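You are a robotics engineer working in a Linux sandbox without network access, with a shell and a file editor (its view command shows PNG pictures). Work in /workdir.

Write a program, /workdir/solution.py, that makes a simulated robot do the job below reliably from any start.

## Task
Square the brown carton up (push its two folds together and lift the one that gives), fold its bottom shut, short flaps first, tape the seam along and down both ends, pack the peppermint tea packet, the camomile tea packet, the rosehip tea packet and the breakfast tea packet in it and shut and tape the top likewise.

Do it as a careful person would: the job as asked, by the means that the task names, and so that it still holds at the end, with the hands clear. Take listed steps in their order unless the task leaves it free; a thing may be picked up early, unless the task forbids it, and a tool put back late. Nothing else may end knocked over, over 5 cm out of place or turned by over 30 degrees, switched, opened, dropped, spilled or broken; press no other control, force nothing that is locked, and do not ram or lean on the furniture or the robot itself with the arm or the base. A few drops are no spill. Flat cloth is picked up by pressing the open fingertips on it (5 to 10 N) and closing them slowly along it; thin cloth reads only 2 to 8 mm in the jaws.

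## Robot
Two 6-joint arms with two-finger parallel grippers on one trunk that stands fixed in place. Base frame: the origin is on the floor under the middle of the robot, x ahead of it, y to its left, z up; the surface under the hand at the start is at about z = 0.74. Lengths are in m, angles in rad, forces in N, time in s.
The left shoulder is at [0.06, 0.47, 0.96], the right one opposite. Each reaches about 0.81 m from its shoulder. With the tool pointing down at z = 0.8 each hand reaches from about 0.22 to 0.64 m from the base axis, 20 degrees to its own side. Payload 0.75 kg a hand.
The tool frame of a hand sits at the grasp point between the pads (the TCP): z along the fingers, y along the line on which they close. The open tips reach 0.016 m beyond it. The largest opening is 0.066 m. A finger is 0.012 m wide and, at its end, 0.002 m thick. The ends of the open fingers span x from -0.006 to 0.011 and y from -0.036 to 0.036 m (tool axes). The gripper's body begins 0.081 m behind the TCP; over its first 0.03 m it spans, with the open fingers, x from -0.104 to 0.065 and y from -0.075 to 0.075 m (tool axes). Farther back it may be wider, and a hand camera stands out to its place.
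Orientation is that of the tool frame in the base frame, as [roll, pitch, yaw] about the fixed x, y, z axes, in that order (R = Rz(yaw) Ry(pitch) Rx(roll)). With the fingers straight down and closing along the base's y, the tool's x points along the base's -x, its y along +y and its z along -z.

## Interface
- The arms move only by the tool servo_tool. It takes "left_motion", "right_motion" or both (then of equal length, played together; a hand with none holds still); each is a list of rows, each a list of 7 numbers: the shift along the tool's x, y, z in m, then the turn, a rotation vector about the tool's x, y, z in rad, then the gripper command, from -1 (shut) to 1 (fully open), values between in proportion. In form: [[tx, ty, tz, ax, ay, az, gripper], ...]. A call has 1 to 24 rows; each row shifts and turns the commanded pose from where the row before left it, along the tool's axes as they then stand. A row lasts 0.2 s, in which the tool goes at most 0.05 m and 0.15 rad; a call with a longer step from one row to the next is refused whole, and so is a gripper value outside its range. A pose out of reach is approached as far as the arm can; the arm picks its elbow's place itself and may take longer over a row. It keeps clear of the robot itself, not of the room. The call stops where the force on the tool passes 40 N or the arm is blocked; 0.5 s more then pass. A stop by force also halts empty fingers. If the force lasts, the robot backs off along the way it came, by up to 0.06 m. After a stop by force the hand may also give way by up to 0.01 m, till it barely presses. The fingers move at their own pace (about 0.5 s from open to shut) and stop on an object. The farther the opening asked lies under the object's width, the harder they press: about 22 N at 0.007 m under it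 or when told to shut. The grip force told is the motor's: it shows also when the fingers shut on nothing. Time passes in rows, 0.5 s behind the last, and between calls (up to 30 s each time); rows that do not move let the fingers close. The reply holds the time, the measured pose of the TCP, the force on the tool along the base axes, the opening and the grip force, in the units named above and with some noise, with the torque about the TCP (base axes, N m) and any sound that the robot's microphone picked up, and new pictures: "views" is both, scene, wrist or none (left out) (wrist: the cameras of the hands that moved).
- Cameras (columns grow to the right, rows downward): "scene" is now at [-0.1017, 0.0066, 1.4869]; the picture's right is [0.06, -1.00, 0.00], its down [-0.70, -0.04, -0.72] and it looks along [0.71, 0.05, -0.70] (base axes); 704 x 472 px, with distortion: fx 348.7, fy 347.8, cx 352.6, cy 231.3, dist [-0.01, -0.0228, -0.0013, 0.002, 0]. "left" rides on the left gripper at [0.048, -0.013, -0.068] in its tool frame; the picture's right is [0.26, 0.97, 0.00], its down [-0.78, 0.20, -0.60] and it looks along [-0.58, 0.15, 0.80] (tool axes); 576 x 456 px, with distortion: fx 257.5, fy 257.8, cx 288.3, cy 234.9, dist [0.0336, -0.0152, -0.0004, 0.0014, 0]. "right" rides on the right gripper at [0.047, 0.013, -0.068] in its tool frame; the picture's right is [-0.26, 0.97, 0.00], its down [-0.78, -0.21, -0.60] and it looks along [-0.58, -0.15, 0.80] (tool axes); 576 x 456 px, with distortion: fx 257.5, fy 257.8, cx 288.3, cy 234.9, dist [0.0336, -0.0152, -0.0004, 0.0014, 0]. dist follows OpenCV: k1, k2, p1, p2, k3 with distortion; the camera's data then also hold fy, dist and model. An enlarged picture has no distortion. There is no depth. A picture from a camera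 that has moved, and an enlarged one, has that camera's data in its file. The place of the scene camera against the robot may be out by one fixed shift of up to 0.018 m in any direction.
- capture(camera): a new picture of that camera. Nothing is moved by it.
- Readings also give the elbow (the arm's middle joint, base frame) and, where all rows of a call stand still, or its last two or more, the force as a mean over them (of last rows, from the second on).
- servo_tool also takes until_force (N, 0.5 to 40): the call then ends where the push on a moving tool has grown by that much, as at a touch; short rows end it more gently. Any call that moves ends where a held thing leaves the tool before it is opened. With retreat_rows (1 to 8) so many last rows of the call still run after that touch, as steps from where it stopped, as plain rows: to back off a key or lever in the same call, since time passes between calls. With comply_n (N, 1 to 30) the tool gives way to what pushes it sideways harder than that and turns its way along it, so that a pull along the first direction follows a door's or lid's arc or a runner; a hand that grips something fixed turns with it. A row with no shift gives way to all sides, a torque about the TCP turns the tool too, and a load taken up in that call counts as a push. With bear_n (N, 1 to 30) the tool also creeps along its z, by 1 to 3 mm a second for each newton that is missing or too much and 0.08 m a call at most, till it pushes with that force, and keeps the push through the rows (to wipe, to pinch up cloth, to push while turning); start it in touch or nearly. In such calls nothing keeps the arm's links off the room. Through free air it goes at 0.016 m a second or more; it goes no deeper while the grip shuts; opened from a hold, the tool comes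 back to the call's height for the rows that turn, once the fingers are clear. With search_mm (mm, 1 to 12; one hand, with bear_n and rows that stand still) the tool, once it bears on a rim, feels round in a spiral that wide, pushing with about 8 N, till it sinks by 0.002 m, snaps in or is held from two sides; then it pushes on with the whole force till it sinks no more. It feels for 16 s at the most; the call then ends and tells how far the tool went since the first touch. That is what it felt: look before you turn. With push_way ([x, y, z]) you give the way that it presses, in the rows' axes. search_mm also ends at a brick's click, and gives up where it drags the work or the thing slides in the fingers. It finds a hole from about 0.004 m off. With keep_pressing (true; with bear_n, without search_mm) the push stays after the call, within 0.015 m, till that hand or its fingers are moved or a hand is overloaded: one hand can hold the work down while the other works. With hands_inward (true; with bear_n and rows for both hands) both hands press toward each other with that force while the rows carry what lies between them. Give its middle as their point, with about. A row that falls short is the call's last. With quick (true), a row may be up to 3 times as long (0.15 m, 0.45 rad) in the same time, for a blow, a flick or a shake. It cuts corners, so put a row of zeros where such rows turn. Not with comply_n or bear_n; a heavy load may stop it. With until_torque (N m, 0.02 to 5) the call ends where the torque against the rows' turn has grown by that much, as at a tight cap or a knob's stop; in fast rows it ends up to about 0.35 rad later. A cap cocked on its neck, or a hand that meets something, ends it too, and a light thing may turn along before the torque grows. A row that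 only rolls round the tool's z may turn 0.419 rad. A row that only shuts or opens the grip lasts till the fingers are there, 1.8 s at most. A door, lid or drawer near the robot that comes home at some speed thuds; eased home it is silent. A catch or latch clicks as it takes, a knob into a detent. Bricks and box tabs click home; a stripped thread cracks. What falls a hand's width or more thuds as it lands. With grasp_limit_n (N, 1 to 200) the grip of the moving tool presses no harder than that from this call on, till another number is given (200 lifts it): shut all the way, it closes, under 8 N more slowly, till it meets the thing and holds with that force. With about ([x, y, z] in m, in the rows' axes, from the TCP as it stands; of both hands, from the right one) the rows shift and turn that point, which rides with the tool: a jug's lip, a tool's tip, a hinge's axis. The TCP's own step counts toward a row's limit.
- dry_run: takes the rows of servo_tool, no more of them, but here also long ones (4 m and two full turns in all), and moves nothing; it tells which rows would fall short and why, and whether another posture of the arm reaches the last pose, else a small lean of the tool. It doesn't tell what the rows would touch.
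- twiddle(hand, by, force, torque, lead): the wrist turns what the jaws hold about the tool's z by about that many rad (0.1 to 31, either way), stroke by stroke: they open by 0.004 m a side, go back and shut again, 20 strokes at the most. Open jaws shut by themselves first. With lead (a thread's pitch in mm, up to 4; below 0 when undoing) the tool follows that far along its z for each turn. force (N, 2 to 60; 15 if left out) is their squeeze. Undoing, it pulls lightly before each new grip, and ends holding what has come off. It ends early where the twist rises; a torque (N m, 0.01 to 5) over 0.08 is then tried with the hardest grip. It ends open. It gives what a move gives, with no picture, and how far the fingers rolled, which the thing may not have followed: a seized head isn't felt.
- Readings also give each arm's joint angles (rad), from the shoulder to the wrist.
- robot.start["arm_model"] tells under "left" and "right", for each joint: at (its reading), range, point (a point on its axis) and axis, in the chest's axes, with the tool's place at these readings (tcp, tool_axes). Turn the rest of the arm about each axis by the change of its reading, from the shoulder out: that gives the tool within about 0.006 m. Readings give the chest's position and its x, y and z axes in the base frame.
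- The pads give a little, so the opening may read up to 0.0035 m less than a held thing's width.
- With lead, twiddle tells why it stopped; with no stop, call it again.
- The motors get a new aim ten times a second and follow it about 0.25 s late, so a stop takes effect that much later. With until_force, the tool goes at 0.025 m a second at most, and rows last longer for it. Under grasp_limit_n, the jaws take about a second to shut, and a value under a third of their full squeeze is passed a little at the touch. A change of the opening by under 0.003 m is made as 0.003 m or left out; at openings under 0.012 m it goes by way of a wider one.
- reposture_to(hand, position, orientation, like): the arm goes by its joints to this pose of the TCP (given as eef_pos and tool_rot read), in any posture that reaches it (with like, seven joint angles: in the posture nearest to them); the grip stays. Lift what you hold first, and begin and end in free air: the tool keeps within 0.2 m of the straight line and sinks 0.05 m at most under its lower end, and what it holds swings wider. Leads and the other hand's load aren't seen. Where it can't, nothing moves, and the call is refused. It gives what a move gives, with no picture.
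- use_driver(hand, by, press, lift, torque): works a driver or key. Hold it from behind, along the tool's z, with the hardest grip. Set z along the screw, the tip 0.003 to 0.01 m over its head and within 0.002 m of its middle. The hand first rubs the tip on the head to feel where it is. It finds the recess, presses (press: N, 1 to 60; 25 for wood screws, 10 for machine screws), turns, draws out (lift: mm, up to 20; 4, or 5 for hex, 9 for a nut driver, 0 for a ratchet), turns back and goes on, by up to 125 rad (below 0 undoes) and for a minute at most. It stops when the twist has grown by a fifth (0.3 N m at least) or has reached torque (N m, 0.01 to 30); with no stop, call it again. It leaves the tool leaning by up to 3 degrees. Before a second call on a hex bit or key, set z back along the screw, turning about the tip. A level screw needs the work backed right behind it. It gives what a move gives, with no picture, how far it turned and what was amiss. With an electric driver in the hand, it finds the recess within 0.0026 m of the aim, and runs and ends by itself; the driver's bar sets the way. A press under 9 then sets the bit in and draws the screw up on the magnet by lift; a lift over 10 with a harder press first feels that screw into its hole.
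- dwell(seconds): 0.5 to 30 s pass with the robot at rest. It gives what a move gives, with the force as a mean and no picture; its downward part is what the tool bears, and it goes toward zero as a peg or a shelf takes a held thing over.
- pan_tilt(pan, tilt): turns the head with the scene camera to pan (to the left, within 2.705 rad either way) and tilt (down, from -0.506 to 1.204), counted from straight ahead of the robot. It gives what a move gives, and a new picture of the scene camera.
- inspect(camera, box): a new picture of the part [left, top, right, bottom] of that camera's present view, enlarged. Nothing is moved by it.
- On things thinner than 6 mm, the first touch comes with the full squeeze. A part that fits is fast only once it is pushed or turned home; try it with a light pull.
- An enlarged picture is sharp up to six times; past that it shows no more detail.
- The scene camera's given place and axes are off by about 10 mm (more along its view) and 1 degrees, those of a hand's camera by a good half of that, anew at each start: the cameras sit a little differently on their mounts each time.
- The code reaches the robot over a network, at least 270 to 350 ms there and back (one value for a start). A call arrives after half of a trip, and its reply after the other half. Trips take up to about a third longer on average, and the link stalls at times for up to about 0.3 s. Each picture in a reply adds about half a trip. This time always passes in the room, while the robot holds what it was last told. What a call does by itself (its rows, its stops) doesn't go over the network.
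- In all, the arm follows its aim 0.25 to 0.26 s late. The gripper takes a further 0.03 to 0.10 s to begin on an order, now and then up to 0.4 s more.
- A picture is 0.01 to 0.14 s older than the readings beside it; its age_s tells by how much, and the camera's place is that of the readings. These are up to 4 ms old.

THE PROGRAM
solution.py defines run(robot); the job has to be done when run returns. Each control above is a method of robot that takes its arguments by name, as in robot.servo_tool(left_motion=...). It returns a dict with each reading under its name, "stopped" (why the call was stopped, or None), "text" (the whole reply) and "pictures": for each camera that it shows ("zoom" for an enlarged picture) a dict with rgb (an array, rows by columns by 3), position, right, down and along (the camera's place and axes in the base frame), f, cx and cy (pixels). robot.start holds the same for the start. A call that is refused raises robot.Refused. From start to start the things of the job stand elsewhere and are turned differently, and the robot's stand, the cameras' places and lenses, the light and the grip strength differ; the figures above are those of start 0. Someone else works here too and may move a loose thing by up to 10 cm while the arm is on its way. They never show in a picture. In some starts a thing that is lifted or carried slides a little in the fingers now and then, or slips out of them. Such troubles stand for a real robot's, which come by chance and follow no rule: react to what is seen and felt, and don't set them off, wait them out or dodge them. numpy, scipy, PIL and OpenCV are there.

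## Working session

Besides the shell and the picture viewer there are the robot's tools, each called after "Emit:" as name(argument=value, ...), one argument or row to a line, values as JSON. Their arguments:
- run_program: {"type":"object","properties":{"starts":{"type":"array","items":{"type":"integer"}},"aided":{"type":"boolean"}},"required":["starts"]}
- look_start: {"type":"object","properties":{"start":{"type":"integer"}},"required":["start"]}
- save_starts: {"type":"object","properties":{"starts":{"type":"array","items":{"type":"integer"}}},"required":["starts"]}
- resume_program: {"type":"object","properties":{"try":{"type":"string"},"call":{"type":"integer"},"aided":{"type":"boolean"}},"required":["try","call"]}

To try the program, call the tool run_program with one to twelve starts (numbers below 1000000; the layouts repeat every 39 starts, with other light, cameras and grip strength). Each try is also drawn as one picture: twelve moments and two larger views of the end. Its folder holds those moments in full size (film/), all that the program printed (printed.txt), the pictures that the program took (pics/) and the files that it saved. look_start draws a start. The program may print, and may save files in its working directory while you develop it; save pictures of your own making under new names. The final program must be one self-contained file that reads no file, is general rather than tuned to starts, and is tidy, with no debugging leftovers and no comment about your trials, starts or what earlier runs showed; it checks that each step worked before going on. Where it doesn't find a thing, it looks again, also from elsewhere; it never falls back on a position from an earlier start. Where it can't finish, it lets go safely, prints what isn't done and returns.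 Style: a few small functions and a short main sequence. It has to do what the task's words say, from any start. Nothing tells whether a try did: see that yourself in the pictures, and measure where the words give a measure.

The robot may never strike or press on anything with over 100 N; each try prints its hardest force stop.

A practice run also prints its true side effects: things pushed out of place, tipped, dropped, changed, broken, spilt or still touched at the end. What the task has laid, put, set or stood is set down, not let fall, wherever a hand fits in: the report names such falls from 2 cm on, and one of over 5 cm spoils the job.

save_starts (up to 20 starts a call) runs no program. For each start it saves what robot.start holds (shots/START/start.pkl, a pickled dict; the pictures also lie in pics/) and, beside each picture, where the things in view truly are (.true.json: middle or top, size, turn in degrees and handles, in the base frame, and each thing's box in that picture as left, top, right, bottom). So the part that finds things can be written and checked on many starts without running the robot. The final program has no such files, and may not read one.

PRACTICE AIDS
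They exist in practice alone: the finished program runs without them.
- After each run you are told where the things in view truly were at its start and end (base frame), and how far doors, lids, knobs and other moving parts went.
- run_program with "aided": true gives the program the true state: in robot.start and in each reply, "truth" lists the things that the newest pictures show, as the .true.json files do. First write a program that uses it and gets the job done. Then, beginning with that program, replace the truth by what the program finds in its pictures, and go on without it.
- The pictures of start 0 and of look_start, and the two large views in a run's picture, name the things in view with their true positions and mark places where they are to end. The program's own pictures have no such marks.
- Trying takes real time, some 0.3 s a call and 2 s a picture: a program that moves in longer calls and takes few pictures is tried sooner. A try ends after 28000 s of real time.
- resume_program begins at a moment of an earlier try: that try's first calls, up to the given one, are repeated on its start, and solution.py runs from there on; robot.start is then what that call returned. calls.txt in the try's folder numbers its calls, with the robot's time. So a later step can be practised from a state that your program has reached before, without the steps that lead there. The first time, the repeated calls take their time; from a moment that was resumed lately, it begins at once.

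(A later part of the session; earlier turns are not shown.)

```bash
cd /workdir && python3 tools/ends.py 080 && ls runs/080_start160 runs/080_start160/film && for s in $(seq 158 169); do echo "== $s"; tail -4 runs/080_start$s/printed.txt; done
```

```text
runs/080_start160:
calls.txt
film
film.png
pics
printed.txt
solution.py

runs/080_start160/film:
00_0s.png
01_41s.png
02_87s.png
03_131s.png
04_192s.png
05_283s.png
06_399s.png
07_552s.png
08_721s.png
09_896s.png
10_1056s.png
11_1200s.png
== 158
The carton is packed and taped.
== 159
begin strip: the tape gun is nowhere to be seen
begin strip: the tape gun is nowhere to be seen
seal: the tape gun is nowhere to be seen
Not done: shut and tape the bottom; pack the tea; shut and tape the top; put the tape gun back (the tape gun is nowhere to be seen).
== 160
The carton is packed and taped.
== 161
The carton is packed and taped.
== 162
The carton is packed and taped.
== 163
lay ready: the rosehip tea has been moved
The carton is packed and taped.
== 164
The carton is packed and taped.
== 165
lay ready: the peppermint tea has been moved
seal: the tape does not cover the seam and both ends
The carton is packed and taped.
== 166
The carton is packed and taped.
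== 167
The carton is packed and taped.
== 168
The carton is packed and taped.
== 169
begin strip: a move was stopped: stopped in row 5 (right hand): the held thing left the tool; the commanded pose is now the measured one
The carton is packed and taped.
```

View /tmp/m.png

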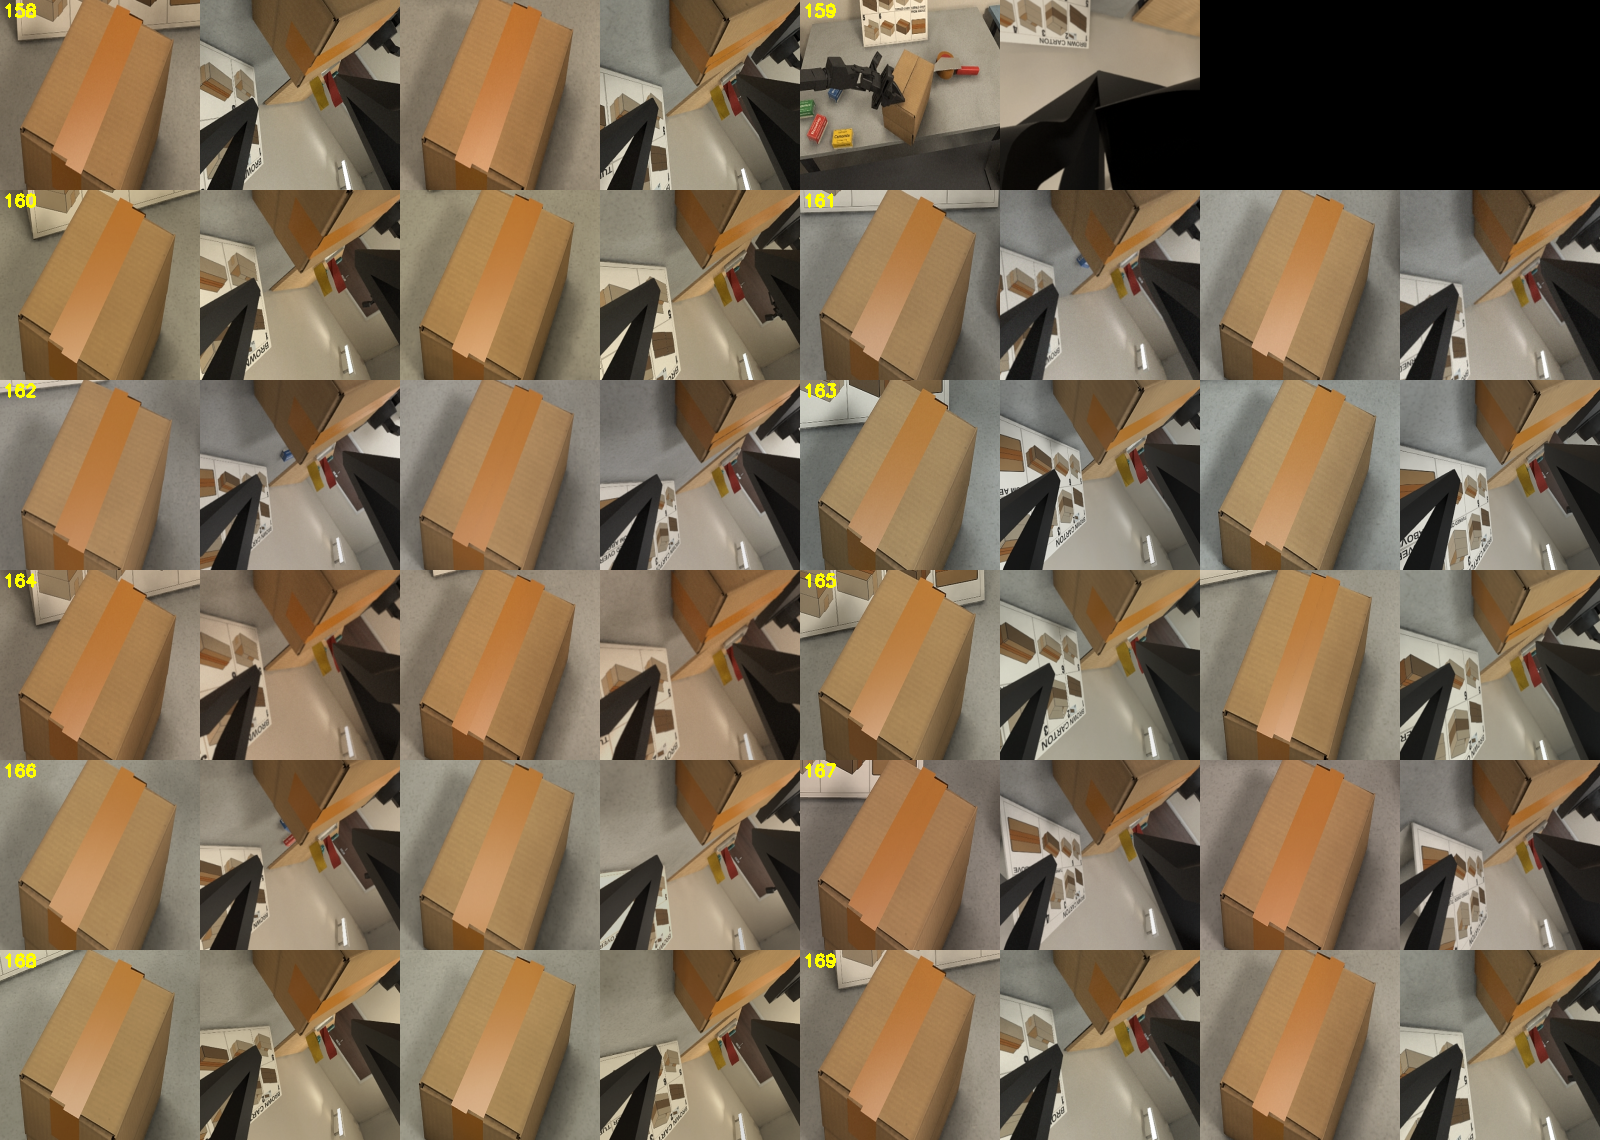

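```bash
cd /workdir && sed -n 1,520p solution.py
```

```text
"""Squares up a flat carton, shuts and tapes its bottom, packs four tea packets, shuts and tapes its top."""
import re
from collections import namedtuple
from contextlib import suppress
from itertools import chain, groupby, product

import cv2
import numpy as np
from scipy.optimize import least_squares, minimize
from scipy.spatial.transform import Rotation

X, Y, Z = np.eye(3)
TABLE = 0.74


class Trouble(Exception):
    """A step did not work."""


class Refusal(Trouble):
    """The robot refused a call."""


def require(condition, complaint):
    if not condition:
        raise Trouble(complaint)


# ---------------------------------------------------------------- poses (4 x 4 matrices)

def unit(v):
    return np.asarray(v, float) / np.linalg.norm(v)


def pose(place=(0, 0, 0), axes=np.eye(3)):
    T = np.eye(4)
    T[:3, :3], T[:3, 3] = axes, place
    return T


def shift(x=0.0, y=0.0, z=0.0):
    return pose((x, y, z))


def turn(axis, degrees):
    return pose(axes=Rotation.from_rotvec(unit(axis) * np.radians(degrees)).as_matrix())


def turned_about(point, axis, degrees):
    return pose(point) @ turn(axis, degrees) @ inv(pose(point))


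def from_six(v):
    return pose(v[:3], Rotation.from_rotvec(v[3:6]).as_matrix())


def to_six(T):
    return np.r_[T[:3, 3], Rotation.from_matrix(T[:3, :3]).as_rotvec()]


def inv(T):
    return pose(-T[:3, :3].T @ T[:3, 3], T[:3, :3].T)


def apply(T, points):
    return np.asarray(points) @ T[:3, :3].T + T[:3, 3]


def between(A, B, part):
    return A @ from_six(to_six(inv(A) @ B) * part)


def steps_needed(A, B, step, angle):
    change = to_six(inv(A) @ B)
    return max(1, int(np.ceil(max(np.linalg.norm(change[:3]) / step, np.linalg.norm(change[3:]) / angle))))


def pointing(place, along, closing):
    """Hand pose with the fingers along one direction, closing as nearly as they can along another."""
    z = unit(along)
    y = unit(closing - z * (z @ closing))
    return pose(place, np.c_[np.cross(y, z), y, z])


def lean(toward, degrees):
    """The downward direction, tilted toward a level one."""
    return unit(toward) * np.sin(np.radians(degrees)) - Z * np.cos(np.radians(degrees))


def heading(degrees):
    return turn(Z, degrees)[:3, 0]


def yaw_of(T):
    return np.degrees(np.arctan2(T[1, 0], T[0, 0]))


# ---------------------------------------------------------------- arms

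LINKS = np.array([[0, 0, 0], [0.0596, 0, 0.3], [0, 0, 0.2], [0, 0, 0.1], [0, 0, 0.1048], [0, 0, 0.095]])
MASSES = np.array([0, 0.8, 0.5, 0.4, 0.55, 0.2])
LOWEST = np.array([-3.054, -1.815, 0.035, -3.054, -1.833, -3.054])
HIGHEST = np.array([3.054, 1.222, 3.107, 3.054, 2.199, 3.054])
STIFFNESS = np.array([85, 280, 250, 48, 72, 10.0])        # N m per rad
SAG = np.radians([0, 0.148, 0.15, 1.2, 0.45, 0])          # rad per N m of the arm's own weight
FRICTION = np.radians([0.25, 0.5, 0.43, 0.15, 0.1, 0.38])  # rad by which a joint trails its command
TIPS = shift(z=0.016)
SHUT, OPEN, EMPTY = -1.0, 1.0, (0.0, np.zeros(3))
REST = np.array([-0.3, -0.4, 1.9, 0.0, 1.6, 0.0])

# A goal of an arm's working frame, the gripper command to give on arrival, and the force to put on the world there.
Goal = namedtuple("Goal", "pose grip push", defaults=(None, np.zeros(3)))


def as_goals(goals):
    return [goal if isinstance(goal, Goal) else Goal(goal) for goal in goals]


def opening(width):
    """The gripper command for a width."""
    return min(OPEN, width / 0.033 - 1)


def spin(axis, angle):
    c, s = np.cos(angle), np.sin(angle)
    return np.array([[c, 0, s], [0, 1, 0], [-s, 0, c]] if axis == 1 else [[c, -s, 0], [s, c, 0], [0, 0, 1]])


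class Arm:
    """Kinematics of one arm, the errors of its joint readings, and what it was last told."""

    def __init__(self, name, side):
        self.name, self.side = name, side
        self.shoulder = shift(0.06, 0.47 * side, 0.96)
        self.base = self.shoulder       # where the shoulder truly is
        self.offsets = np.zeros(6)      # true joint angles less the readings
        self.mount = None               # the camera in the tool frame
        self.frame = TIPS               # the working frame in the tool frame
        self.load = EMPTY               # weight held, and its middle in the working frame
        self.ways_back = []             # by which to put that back if a step fails
        self.joints = self.aim = None
        self.grip, self.push, self.drift = OPEN, np.zeros(3), np.zeros(6)

    def links(self, q):
        place, axes, points, hinges = self.base[:3, 3], self.base[:3, :3], [], []
        for axis, angle, link in zip((2, 1, 1, 2, 1, 2), q, LINKS):
            sign = 1 if axis == 1 else -self.side
            points.append(place)
            hinges.append(sign * axes[:, axis])
            axes = axes @ spin(axis, sign * angle)
            place = place + axes @ link
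        return pose(place, axes), np.array(points), np.array(hinges)

    def tool(self, q):
        return self.links(q)[0]

    def nominal(self, q):
        """The tool's pose as the robot reckons it."""
        return self.shoulder @ inv(self.base) @ self.tool(q)

    def postures(self, T):
        """The joint angles, within their limits, that put the working frame at T."""
        T = inv(self.base) @ T @ inv(self.frame)
        wrist = T[:3, 3] - T[:3, 2] * LINKS[4:, 2].sum()
        upper, crank, fore = np.linalg.norm(LINKS[1]), np.arctan2(*LINKS[1, ::2]), LINKS[2:4, 2].sum()
        cosine = (wrist @ wrist - upper ** 2 - fore ** 2) / (2 * upper * fore)
        if abs(cosine) > 0.985:
            return []
        bend, swing = np.arccos(cosine), np.arctan2(wrist[1], wrist[0])
        lift = np.arctan2(np.hypot(*wrist[:2]), wrist[2]) - np.arctan2(fore * np.sin(bend), upper + fore * cosine)
        M = (spin(2, swing) @ spin(1, lift + bend)).T @ T[:3, :3]
        found = [np.array([-self.side * swing, lift - crank, bend + crank,
                           -self.side * np.arctan2(f * M[1, 2], f * M[0, 2]), f * np.arccos(np.clip(M[2, 2], -1, 1)),
                           -self.side * np.arctan2(f * M[2, 1], -f * M[2, 0])]) for f in (1, -1)]
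        return [q for q in found if self.leeway(q) > 0]

    def leeway(self, q):
        return np.minimum(q - self.offsets - LOWEST, HIGHEST + self.offsets - q).min() - 0.04

    def nearest(self, T, q):
        found = self.postures(T)
        require(found, f"the work is out of the {self.name} arm's reach")
        return min(found, key=lambda other: np.abs(other - q).max())

    def command(self):
        """The joint command under which the soft arm rests where it is meant to."""
        T, points, hinges = self.links(self.joints)
        work = T @ self.frame
        middles = (points + np.r_[points[1:], [T[:3, 3]]]) / 2
        own = [hinges[j] @ np.cross(MASSES[j:] @ (middles[j:] - points[j]), -9.81 * Z) for j in range(6)]
        moments = np.cross(work[:3, 3] - points, self.push) + np.cross(apply(work, self.load[1]) - points, self.load[0] * Z)
        return self.joints - self.offsets + (moments * hinges).sum(1) / STIFFNESS - SAG * own + FRICTION * self.drift

    def advance(self, q, push):
        """Take on the next joint angles and push, and return the pose to ask of the robot for them."""
        self.drift = np.clip(self.drift + (q - self.joints) / 0.001, -1, 1)
        self.joints, self.push = q, push
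        return self.nominal(self.command())

    @property
    def goal(self):
        return self.tool(self.joints) @ self.frame

    def ease(self, poses, q):
        """How far a way keeps the joints from limits, sudden turns and straightening; below 0 if it cannot be gone."""
        path = [q]
        try:
            for A, B in zip(poses, poses[1:] + poses[-1:]):
                for part in np.linspace(0, 1, steps_needed(A, B, 0.04, 0.13), endpoint=False):
                    path.append(self.nearest(between(A, B, part), path[-1]))
        except Trouble:
            return -1.0
        _, _, elbow, _, wrist, _ = np.abs(path).min(0)
        return min(self.leeway(path) - 0.01, elbow - 0.41, wrist - 0.12, 0.6 - np.abs(np.diff(path, axis=0)).max())

    def onward(self, choices):
        """Of several lists of goals, the first that the arm follows with ease from where it is."""
        return max(map(as_goals, choices), key=lambda goals: min(0.2, self.ease([self.goal, *(goal.pose for goal in goals)], self.joints)))

    def choose(self, choices):
        """Of several lists of goals, the first that the arm follows with ease, and the posture to begin it in."""
        best = 0.0, None
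        for goals in map(as_goals, choices):
            for q in sorted(self.postures(goals[0].pose), key=lambda q: -q[4]):
                best = max(best, (self.ease([goal.pose for goal in goals], q), (goals, q)), key=lambda entry: entry[0])
                if best[0] > 0.2:
                    return best[1]
        return best[1]


class Rig:
    """The robot, moved in true coordinates."""

    def __init__(self, robot):
        self.robot, self.reply, self.rips = robot, robot.start, 0
        self.left, self.right = self.arms = Arm("left", 1), Arm("right", -1)
        self.adopt(self.arms)

    def call(self, control, **arguments):
        try:
            reply = getattr(self.robot, control)(**arguments)
        except self.robot.Refused as refusal:
            raise Refusal(f"{control} was refused: {refusal}")
        self.rips += len(re.findall(r"\brip\b", reply["text"]))
        if "left_eef_pos" in reply:
            self.reply = reply
        halted = [arm for arm in self.arms if reply.get("stopped") or re.search(f"({arm.name}|both).*out of reach", reply["text"])]
        if halted:
            self.adopt(halted)
            raise Trouble(f"a move was stopped: {reply['stopped'] or 'out of reach'}")
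        return reply

    def readings(self, arm):
        return np.delete(self.reply[arm.name + "_joint angles"], 2)

    def where(self, arm):
        return arm.tool(self.readings(arm) + arm.offsets) @ arm.frame

    def miss(self, arm):
        return (self.where(arm) - arm.goal)[:3, 3]

    def width(self, arm):
        return self.reply[arm.name + "_width"]

    def holds(self, arm):
        return arm.grip == SHUT and self.width(arm) > 0.001

    def adopt(self, arms):
        """Go on from where the arms stand."""
        for arm in arms:
            arm.joints, arm.push = self.readings(arm) + arm.offsets, np.zeros(3)
            arm.aim = arm.nominal(arm.command())

    def drive(self, states, views="none"):
        """Take the arms through lists of joint angles and pushes, keeping step."""
        rows = {arm: [] for arm in states}
        for moment in zip(*states.values()):
            aims = {arm: arm.advance(*state) for arm, state in zip(states, moment)}
            count = max(steps_needed(arm.aim, aim, 0.049, 0.147) for arm, aim in aims.items())
            for arm, aim in aims.items():
                stops = [between(arm.aim, aim, i / count) for i in range(count + 1)]
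                rows[arm] += [[*to_six(inv(A) @ B).tolist(), float(arm.grip)] for A, B in zip(stops, stops[1:])]
                arm.aim = aim
        for k in range(0, max(map(len, rows.values())), 24):
            self.call("servo_tool", views="none" if rows[arm][k + 24:] else views,
                      **{arm.name + "_motion": rows[arm][k:k + 24] for arm in states})

    def reposture(self, arm, q):
        """Have the robot itself turn the joints to new angles, and tell whether it did."""
        before = arm.joints, arm.aim
        arm.aim = arm.advance(q, np.zeros(3))
        try:
            self.call("reposture_to", hand=arm.name, position=arm.aim[:3, 3].tolist(), like=np.insert(arm.command(), 2, 0).tolist(),
                      orientation=Rotation.from_matrix(arm.aim[:3, :3]).as_euler("xyz").tolist())
        except Refusal:
            arm.joints, arm.aim = before
            return False
        return True

    def sweep(self, postures, views="none"):
        """Turn all joints to new angles: by rows, except where a wrist is nearly straight."""
        count = max(max(steps_needed(arm.tool(arm.joints), arm.tool(q), 0.04, 0.12), int(np.abs(q - arm.joints).max() / 0.11))
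                    for arm, q in postures.items())
        ways = [(*arch(arm.joints, q, count), q) for arm, q in postures.items()]
        for straight, moments in groupby(zip(*ways), lambda moment: min(abs(q[4]) for q in moment) < 0.3):
            stretches = dict(zip(postures, zip(*moments)))
            if not (straight and all(self.reposture(arm, stretch[-1]) for arm, stretch in stretches.items())):
                self.drive({arm: [(q, np.zeros(3)) for q in stretch] for arm, stretch in stretches.items()}, views)

    def rest(self, *arms):
        busy = [arm for arm in arms or self.arms if not np.allclose(arm.joints, REST)]
        if busy:
            self.sweep(dict.fromkeys(busy, REST))

    def reset(self, *arms):
        """Rest the arms, and bring the pose that the robot counts its rows from into line with the one counted here."""
        self.rest(*arms)
        for arm in arms:
            self.reposture(arm, REST)

    def approach(self, plans):
        """Bring each hand to the beginning of the first of its lists of goals that suits the arm, and return their rest."""
        chosen = {arm: arm.choose(choices) for arm, choices in plans.items()}
        require(all(chosen.values()), "the work is out of an arm's reach")
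        for arm, (goals, _) in chosen.items():
            arm.grip = arm.grip if goals[0].grip is None else goals[0].grip
        self.sweep({arm: q for arm, (_, q) in chosen.items()})
        return {arm: goals[1:] for arm, (goals, _) in chosen.items()}

    def go(self, arm, *goals, **options):
        self.move({arm: goals}, **options)

    def move(self, paths, part=slice(None), speed=0.045, tolerance=0.016):
        """Lead the working frames in straight lines through a part of their goals, and see that they get there."""
        moments = list(zip(*(as_goals(goals[part]) for goals in paths.values())))
        states = {arm: [(arm.joints, arm.push)] for arm in paths}
        for goals in moments:
            extend(states, goals, speed)
            grips = {arm: goal.grip for arm, goal in zip(paths, goals) if goal.grip not in (None, arm.grip)}
            if grips or goals is moments[-1]:
                self.drive({arm: way[1:] for arm, way in states.items()})
                states = {arm: way[-1:] for arm, way in states.items()}
                for arm in paths:
                    require(np.linalg.norm(self.miss(arm)) < tolerance, f"the {arm.name} hand is not where it was sent")
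                for arm, grip in grips.items():
                    arm.grip = grip
                if grips:
                    self.drive({arm: states[arm] * 3 for arm in grips})


def arch(start, end, count):
    """Even steps between two postures, with the upper arm raised on the way the more, the farther the wrist turns."""
    steps = np.linspace(start, end, count + 1)
    steps[:, 1] -= 0.1 * min(np.abs(end - start)[3:].sum(), 3.5) * np.sin(np.linspace(0, np.pi, count + 1))
    return steps[1:]


def extend(states, goals, speed):
    """Add a straight way to each arm's states: at the given speed where a hand pushes, else faster and with a pause."""
    starts = [Goal(arm.tool(way[-1][0]) @ arm.frame, None, way[-1][1]) for arm, way in states.items()]
    pushing = any(np.any(goal.push) for goal in (*starts, *goals))

    def rows(speed):
        return max(max(steps_needed(start.pose, goal.pose, speed * 0.2, 0.1), int(np.linalg.norm(goal.push - start.push) / 3))
                   for start, goal in zip(starts, goals))

    count = rows(speed) if pushing else max(rows(0.13), min(rows(speed), 4))
    for (arm, way), start, goal in zip(states.items(), starts, goals):
        for part in np.minimum(1, np.arange(1, count + 2 - pushing) / count):
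            q = arm.nearest(between(start.pose, goal.pose, part), way[-1][0])
            require(np.abs(q - way[-1][0]).max() < 0.7, f"the {arm.name} wrist would have to flip over")
            way.append((q, start.push + (goal.push - start.push) * part))


# ---------------------------------------------------------------- cameras

HEAD = dict(pan=-0.12, tilt=0.85)
OVERLOOK = np.array([0.7, -0.2, 1.2, 0.0, 1.2, 0.0])
CELL = 0.00125
GRID = np.stack(np.broadcast_arrays(np.arange(0.15, 0.9, CELL), np.arange(-0.9, 0.6, CELL)[:, None], TABLE), -1)
COLOURS = {  # hue, its tolerance, least and greatest saturation
    "card": (31, 8, 0.22, 0.6), "tape": (29, 9, 0.58, 1), "red": (3, 11, 0.2, 1), "any": (0, 181, 0.27, 1),
    "yellow": (51, 11, 0.3, 1), "green": (130, 30, 0.11, 1), "blue": (217, 14, 0.2, 1)}

# A thing as found: the variant and figures of its shape, its middle, points in its colour, and bare points around it.
Sighting = namedtuple("Sighting", "variant figures middle marks margin")


def given_place(picture):
    return pose(picture["position"], Rotation.from_matrix(np.c_[picture["right"], picture["down"], picture["along"]]).as_matrix())


def hits(camera, rays, height=TABLE):
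    """Where rays, given in a camera's axes, meet a level plane."""
    rays = rays @ camera[:3, :3].T
    return camera[:3, 3] + rays * (height - camera[2, 3]) / rays[..., 2:]


def grown(mask, pixels):
    return cv2.dilate(mask.astype(np.uint8), np.ones((2 * pixels + 1, 2 * pixels + 1))) > 0


class View:
    """A picture with its camera's true place, its colours balanced on the table's grey."""

    def __init__(self, picture, place, grey):
        self.place, self.rgb = place, (picture["rgb"] / grey).astype(np.float32)
        self.lens = np.array([[picture["f"], 0, picture["cx"]], [0, picture.get("fy", picture["f"]), picture["cy"]], [0, 0, 1]])
        self.distortion = np.array(picture.get("dist", np.zeros(5)), float)
        self.hue, self.saturation, self.value = cv2.split(cv2.cvtColor(cv2.GaussianBlur(self.rgb, (0, 0), 0.7), cv2.COLOR_RGB2HSV))
        self.plain = (self.saturation < 0.2) & (self.value > 0.55)

    def pixels(self, points):
        x, y, z = np.moveaxis(apply(inv(self.place), points), -1, 0)
        x, y = x / np.maximum(z, 0.004), y / np.maximum(z, 0.004)
        (k1, k2, p1, p2, _), r2 = self.distortion, np.minimum(x * x + y * y, 2.5)
        swell = 1 + k1 * r2 + k2 * r2 * r2 + 2 * (p1 * y + p2 * x)
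        return np.stack([x * swell + p2 * r2, y * swell + p1 * r2], -1) * self.lens.diagonal()[:2] + self.lens[:2, 2]

    def from_above(self, image):
        return cv2.remap(image.astype(np.float32), self.pixels(GRID).astype(np.float32), None, cv2.INTER_LINEAR)

    def coloured(self, *colours):
        return np.any([(np.abs((self.hue - hue + 180) % 360 - 180) < tolerance) & (self.saturation > least) & (self.saturation <= most)
                       for hue, tolerance, least, most in map(COLOURS.get, colours)], axis=0) & (self.value > 0.2)

    def rays(self, pixels):
        rays = cv2.undistortPoints(np.array(pixels, float).reshape(-1, 1, 2), self.lens, self.distortion)[:, 0]
        return np.c_[rays, np.ones(len(rays))]

    def share(self, mask, points):
        """The share of the points that fall on a mask."""
        return cv2.remap(mask.astype(np.float32), self.pixels(points)[None].astype(np.float32), None, cv2.INTER_NEAREST).mean()

    def taken_from(self, other, mask):
        """A mask of another picture as it lies in this one, for things about a metre off."""
        points = apply(self.place, self.rays(np.indices(self.plain.shape[::-1]).T)).reshape(*self.plain.shape, 3)
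        return cv2.remap(mask.astype(np.uint8), other.pixels(points).astype(np.float32), None, cv2.INTER_NEAREST)

    def patch(self, colour, height, allowed, least):
        """The place and filled outline of the largest patch of a colour, of at least that area, at an allowed place."""
        mask = cv2.morphologyEx(self.coloured(colour).astype(np.uint8), cv2.MORPH_CLOSE, np.ones((3, 3)))
        outlines, _ = cv2.findContours(cv2.medianBlur(mask, 3), cv2.RETR_EXTERNAL, cv2.CHAIN_APPROX_NONE)
        for outline in sorted(outlines, key=cv2.contourArea, reverse=True)[:20]:
            filled = cv2.drawContours(0 * mask, [outline], 0, 1, cv2.FILLED)
            place, hull = hits(self.place, self.rays(cv2.findNonZero(filled).mean(0))[0], height), cv2.convexHull(outline)
            depth = apply(inv(self.place), place)[2]
            if depth > 0 and allowed(place) and cv2.contourArea(hull) * (depth / self.lens[0, 0]) ** 2 > least:
                return place, cv2.fillConvexPoly(filled, hull, 1) > 0
        raise Trouble(f"nothing {colour} is in sight")

    def outline(self, solids):
        mask = np.zeros(self.plain.shape, np.uint8)
        for points in solids:
            cv2.fillConvexPoly(mask, cv2.convexHull((self.pixels(points) * 16).astype(np.int32)), 1, shift=4)
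        return mask

    def fit(self, mask, shape, guesses, steps, variants=(None,)):
        """The variant and the figures with which a shape covers most of the mask and least of the bare background."""
        votes = cv2.GaussianBlur(np.where(mask, mask, -0.05 - 0.95 * self.plain).astype(np.float32), (0, 0), 1.5)

        def cost(figures, variant):
            outline = self.outline(shape(variant, *figures))
            return -cv2.mean(votes, outline)[0] * cv2.countNonZero(outline)

        def improved(figures, variant, size):
            simplex = figures + size * np.vstack([np.zeros(len(steps)), np.diag(steps)])
            return minimize(cost, figures, (variant,), "Nelder-Mead", bounds=(figures + abs(size) * np.outer((-4, 4), steps)).T,
                            options=dict(initial_simplex=simplex, maxfev=25 * len(steps))).x

        def best(guesses, count):
            return sorted(product(guesses, variants), key=lambda start: cost(*start))[:count]

        starts = sorted((best([guess], 1)[0] for guess in guesses), key=lambda start: cost(*start))[:12]
        for size, kept in ((1, 5), (-0.5, 3), (0.2, 1)):
            starts = best([improved(*start, size) for start in starts], kept)
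        return starts[0][::-1]

    def sight(self, mask, shape, *search):
        """Fit a shape, and see that it agrees with the picture and lies within it."""
        variant, figures = self.fit(mask, shape, *search)
        solids, mask = shape(variant, *figures), mask > 0
        inside, middle = self.outline(solids) > 0, np.vstack(solids).min(0) / 2 + np.vstack(solids).max(0) / 2
        marks, margin = inside & ~grown(~mask | self.plain, 1), grown(inside, 20) & ~grown(inside | self.coloured("any"), 3)
        require(marks.any() and margin.any() and inside.sum() == inside[1:-1, 1:-1].sum() and mask[inside].mean() > 0.45
                and (self.plain & ~mask)[inside].mean() < 0.13 and mask[grown(inside, 8) & ~grown(inside, 3)].mean() < 0.33,
                "a thing does not show in its shape")
        return Sighting(variant, figures, middle, *(self.points(region, middle) for region in (marks, margin)))

    def points(self, region, place):
        """Points that show in a region of the picture, as far away as a place."""
        pixels = np.argwhere(region)[::1 + region.sum() // 2000, ::-1]
        return apply(self.place, self.rays(pixels) * apply(inv(self.place), place)[2])


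class Eyes:
    """The three cameras."""

    def __init__(self, rig):
        self.rig, self.scene, self.table = rig, rig.reply["pictures"]["scene"], None
        self.greys = {name: np.full(3, 128.0) for name in ("scene", "left", "right")}
        self.mounts = [inv(arm.nominal(rig.readings(arm))) @ given_place(rig.reply["pictures"][arm.name]) for arm in rig.arms]
        self.assume(np.zeros(42))

    def assume(self, errors):
        """Take on errors: of the scene camera's place and, for each arm, of its joints, camera and shoulder."""
        self.correction = from_six(errors[:6])
        for arm, mount, (offsets, camera, shoulder) in zip(self.rig.arms, self.mounts, errors[6:].reshape(2, 3, 6)):
            arm.joints, arm.offsets = arm.joints - arm.offsets + offsets, offsets.copy()
            arm.mount, arm.base = mount @ from_six(camera), arm.shoulder @ from_six(shoulder)

    def of_scene(self, picture):
        return View(picture, given_place(picture) @ self.correction, self.greys["scene"])

    def of_hand(self, arm, picture, readings):
        return View(picture, arm.tool(readings + arm.offsets) @ arm.mount, self.greys[arm.name])

    def turn_head(self, pan=0.0):
        self.scene = self.rig.call("pan_tilt", pan=HEAD["pan"] + pan, tilt=HEAD["tilt"])["pictures"]["scene"]
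        return self.of_scene(self.scene)
```

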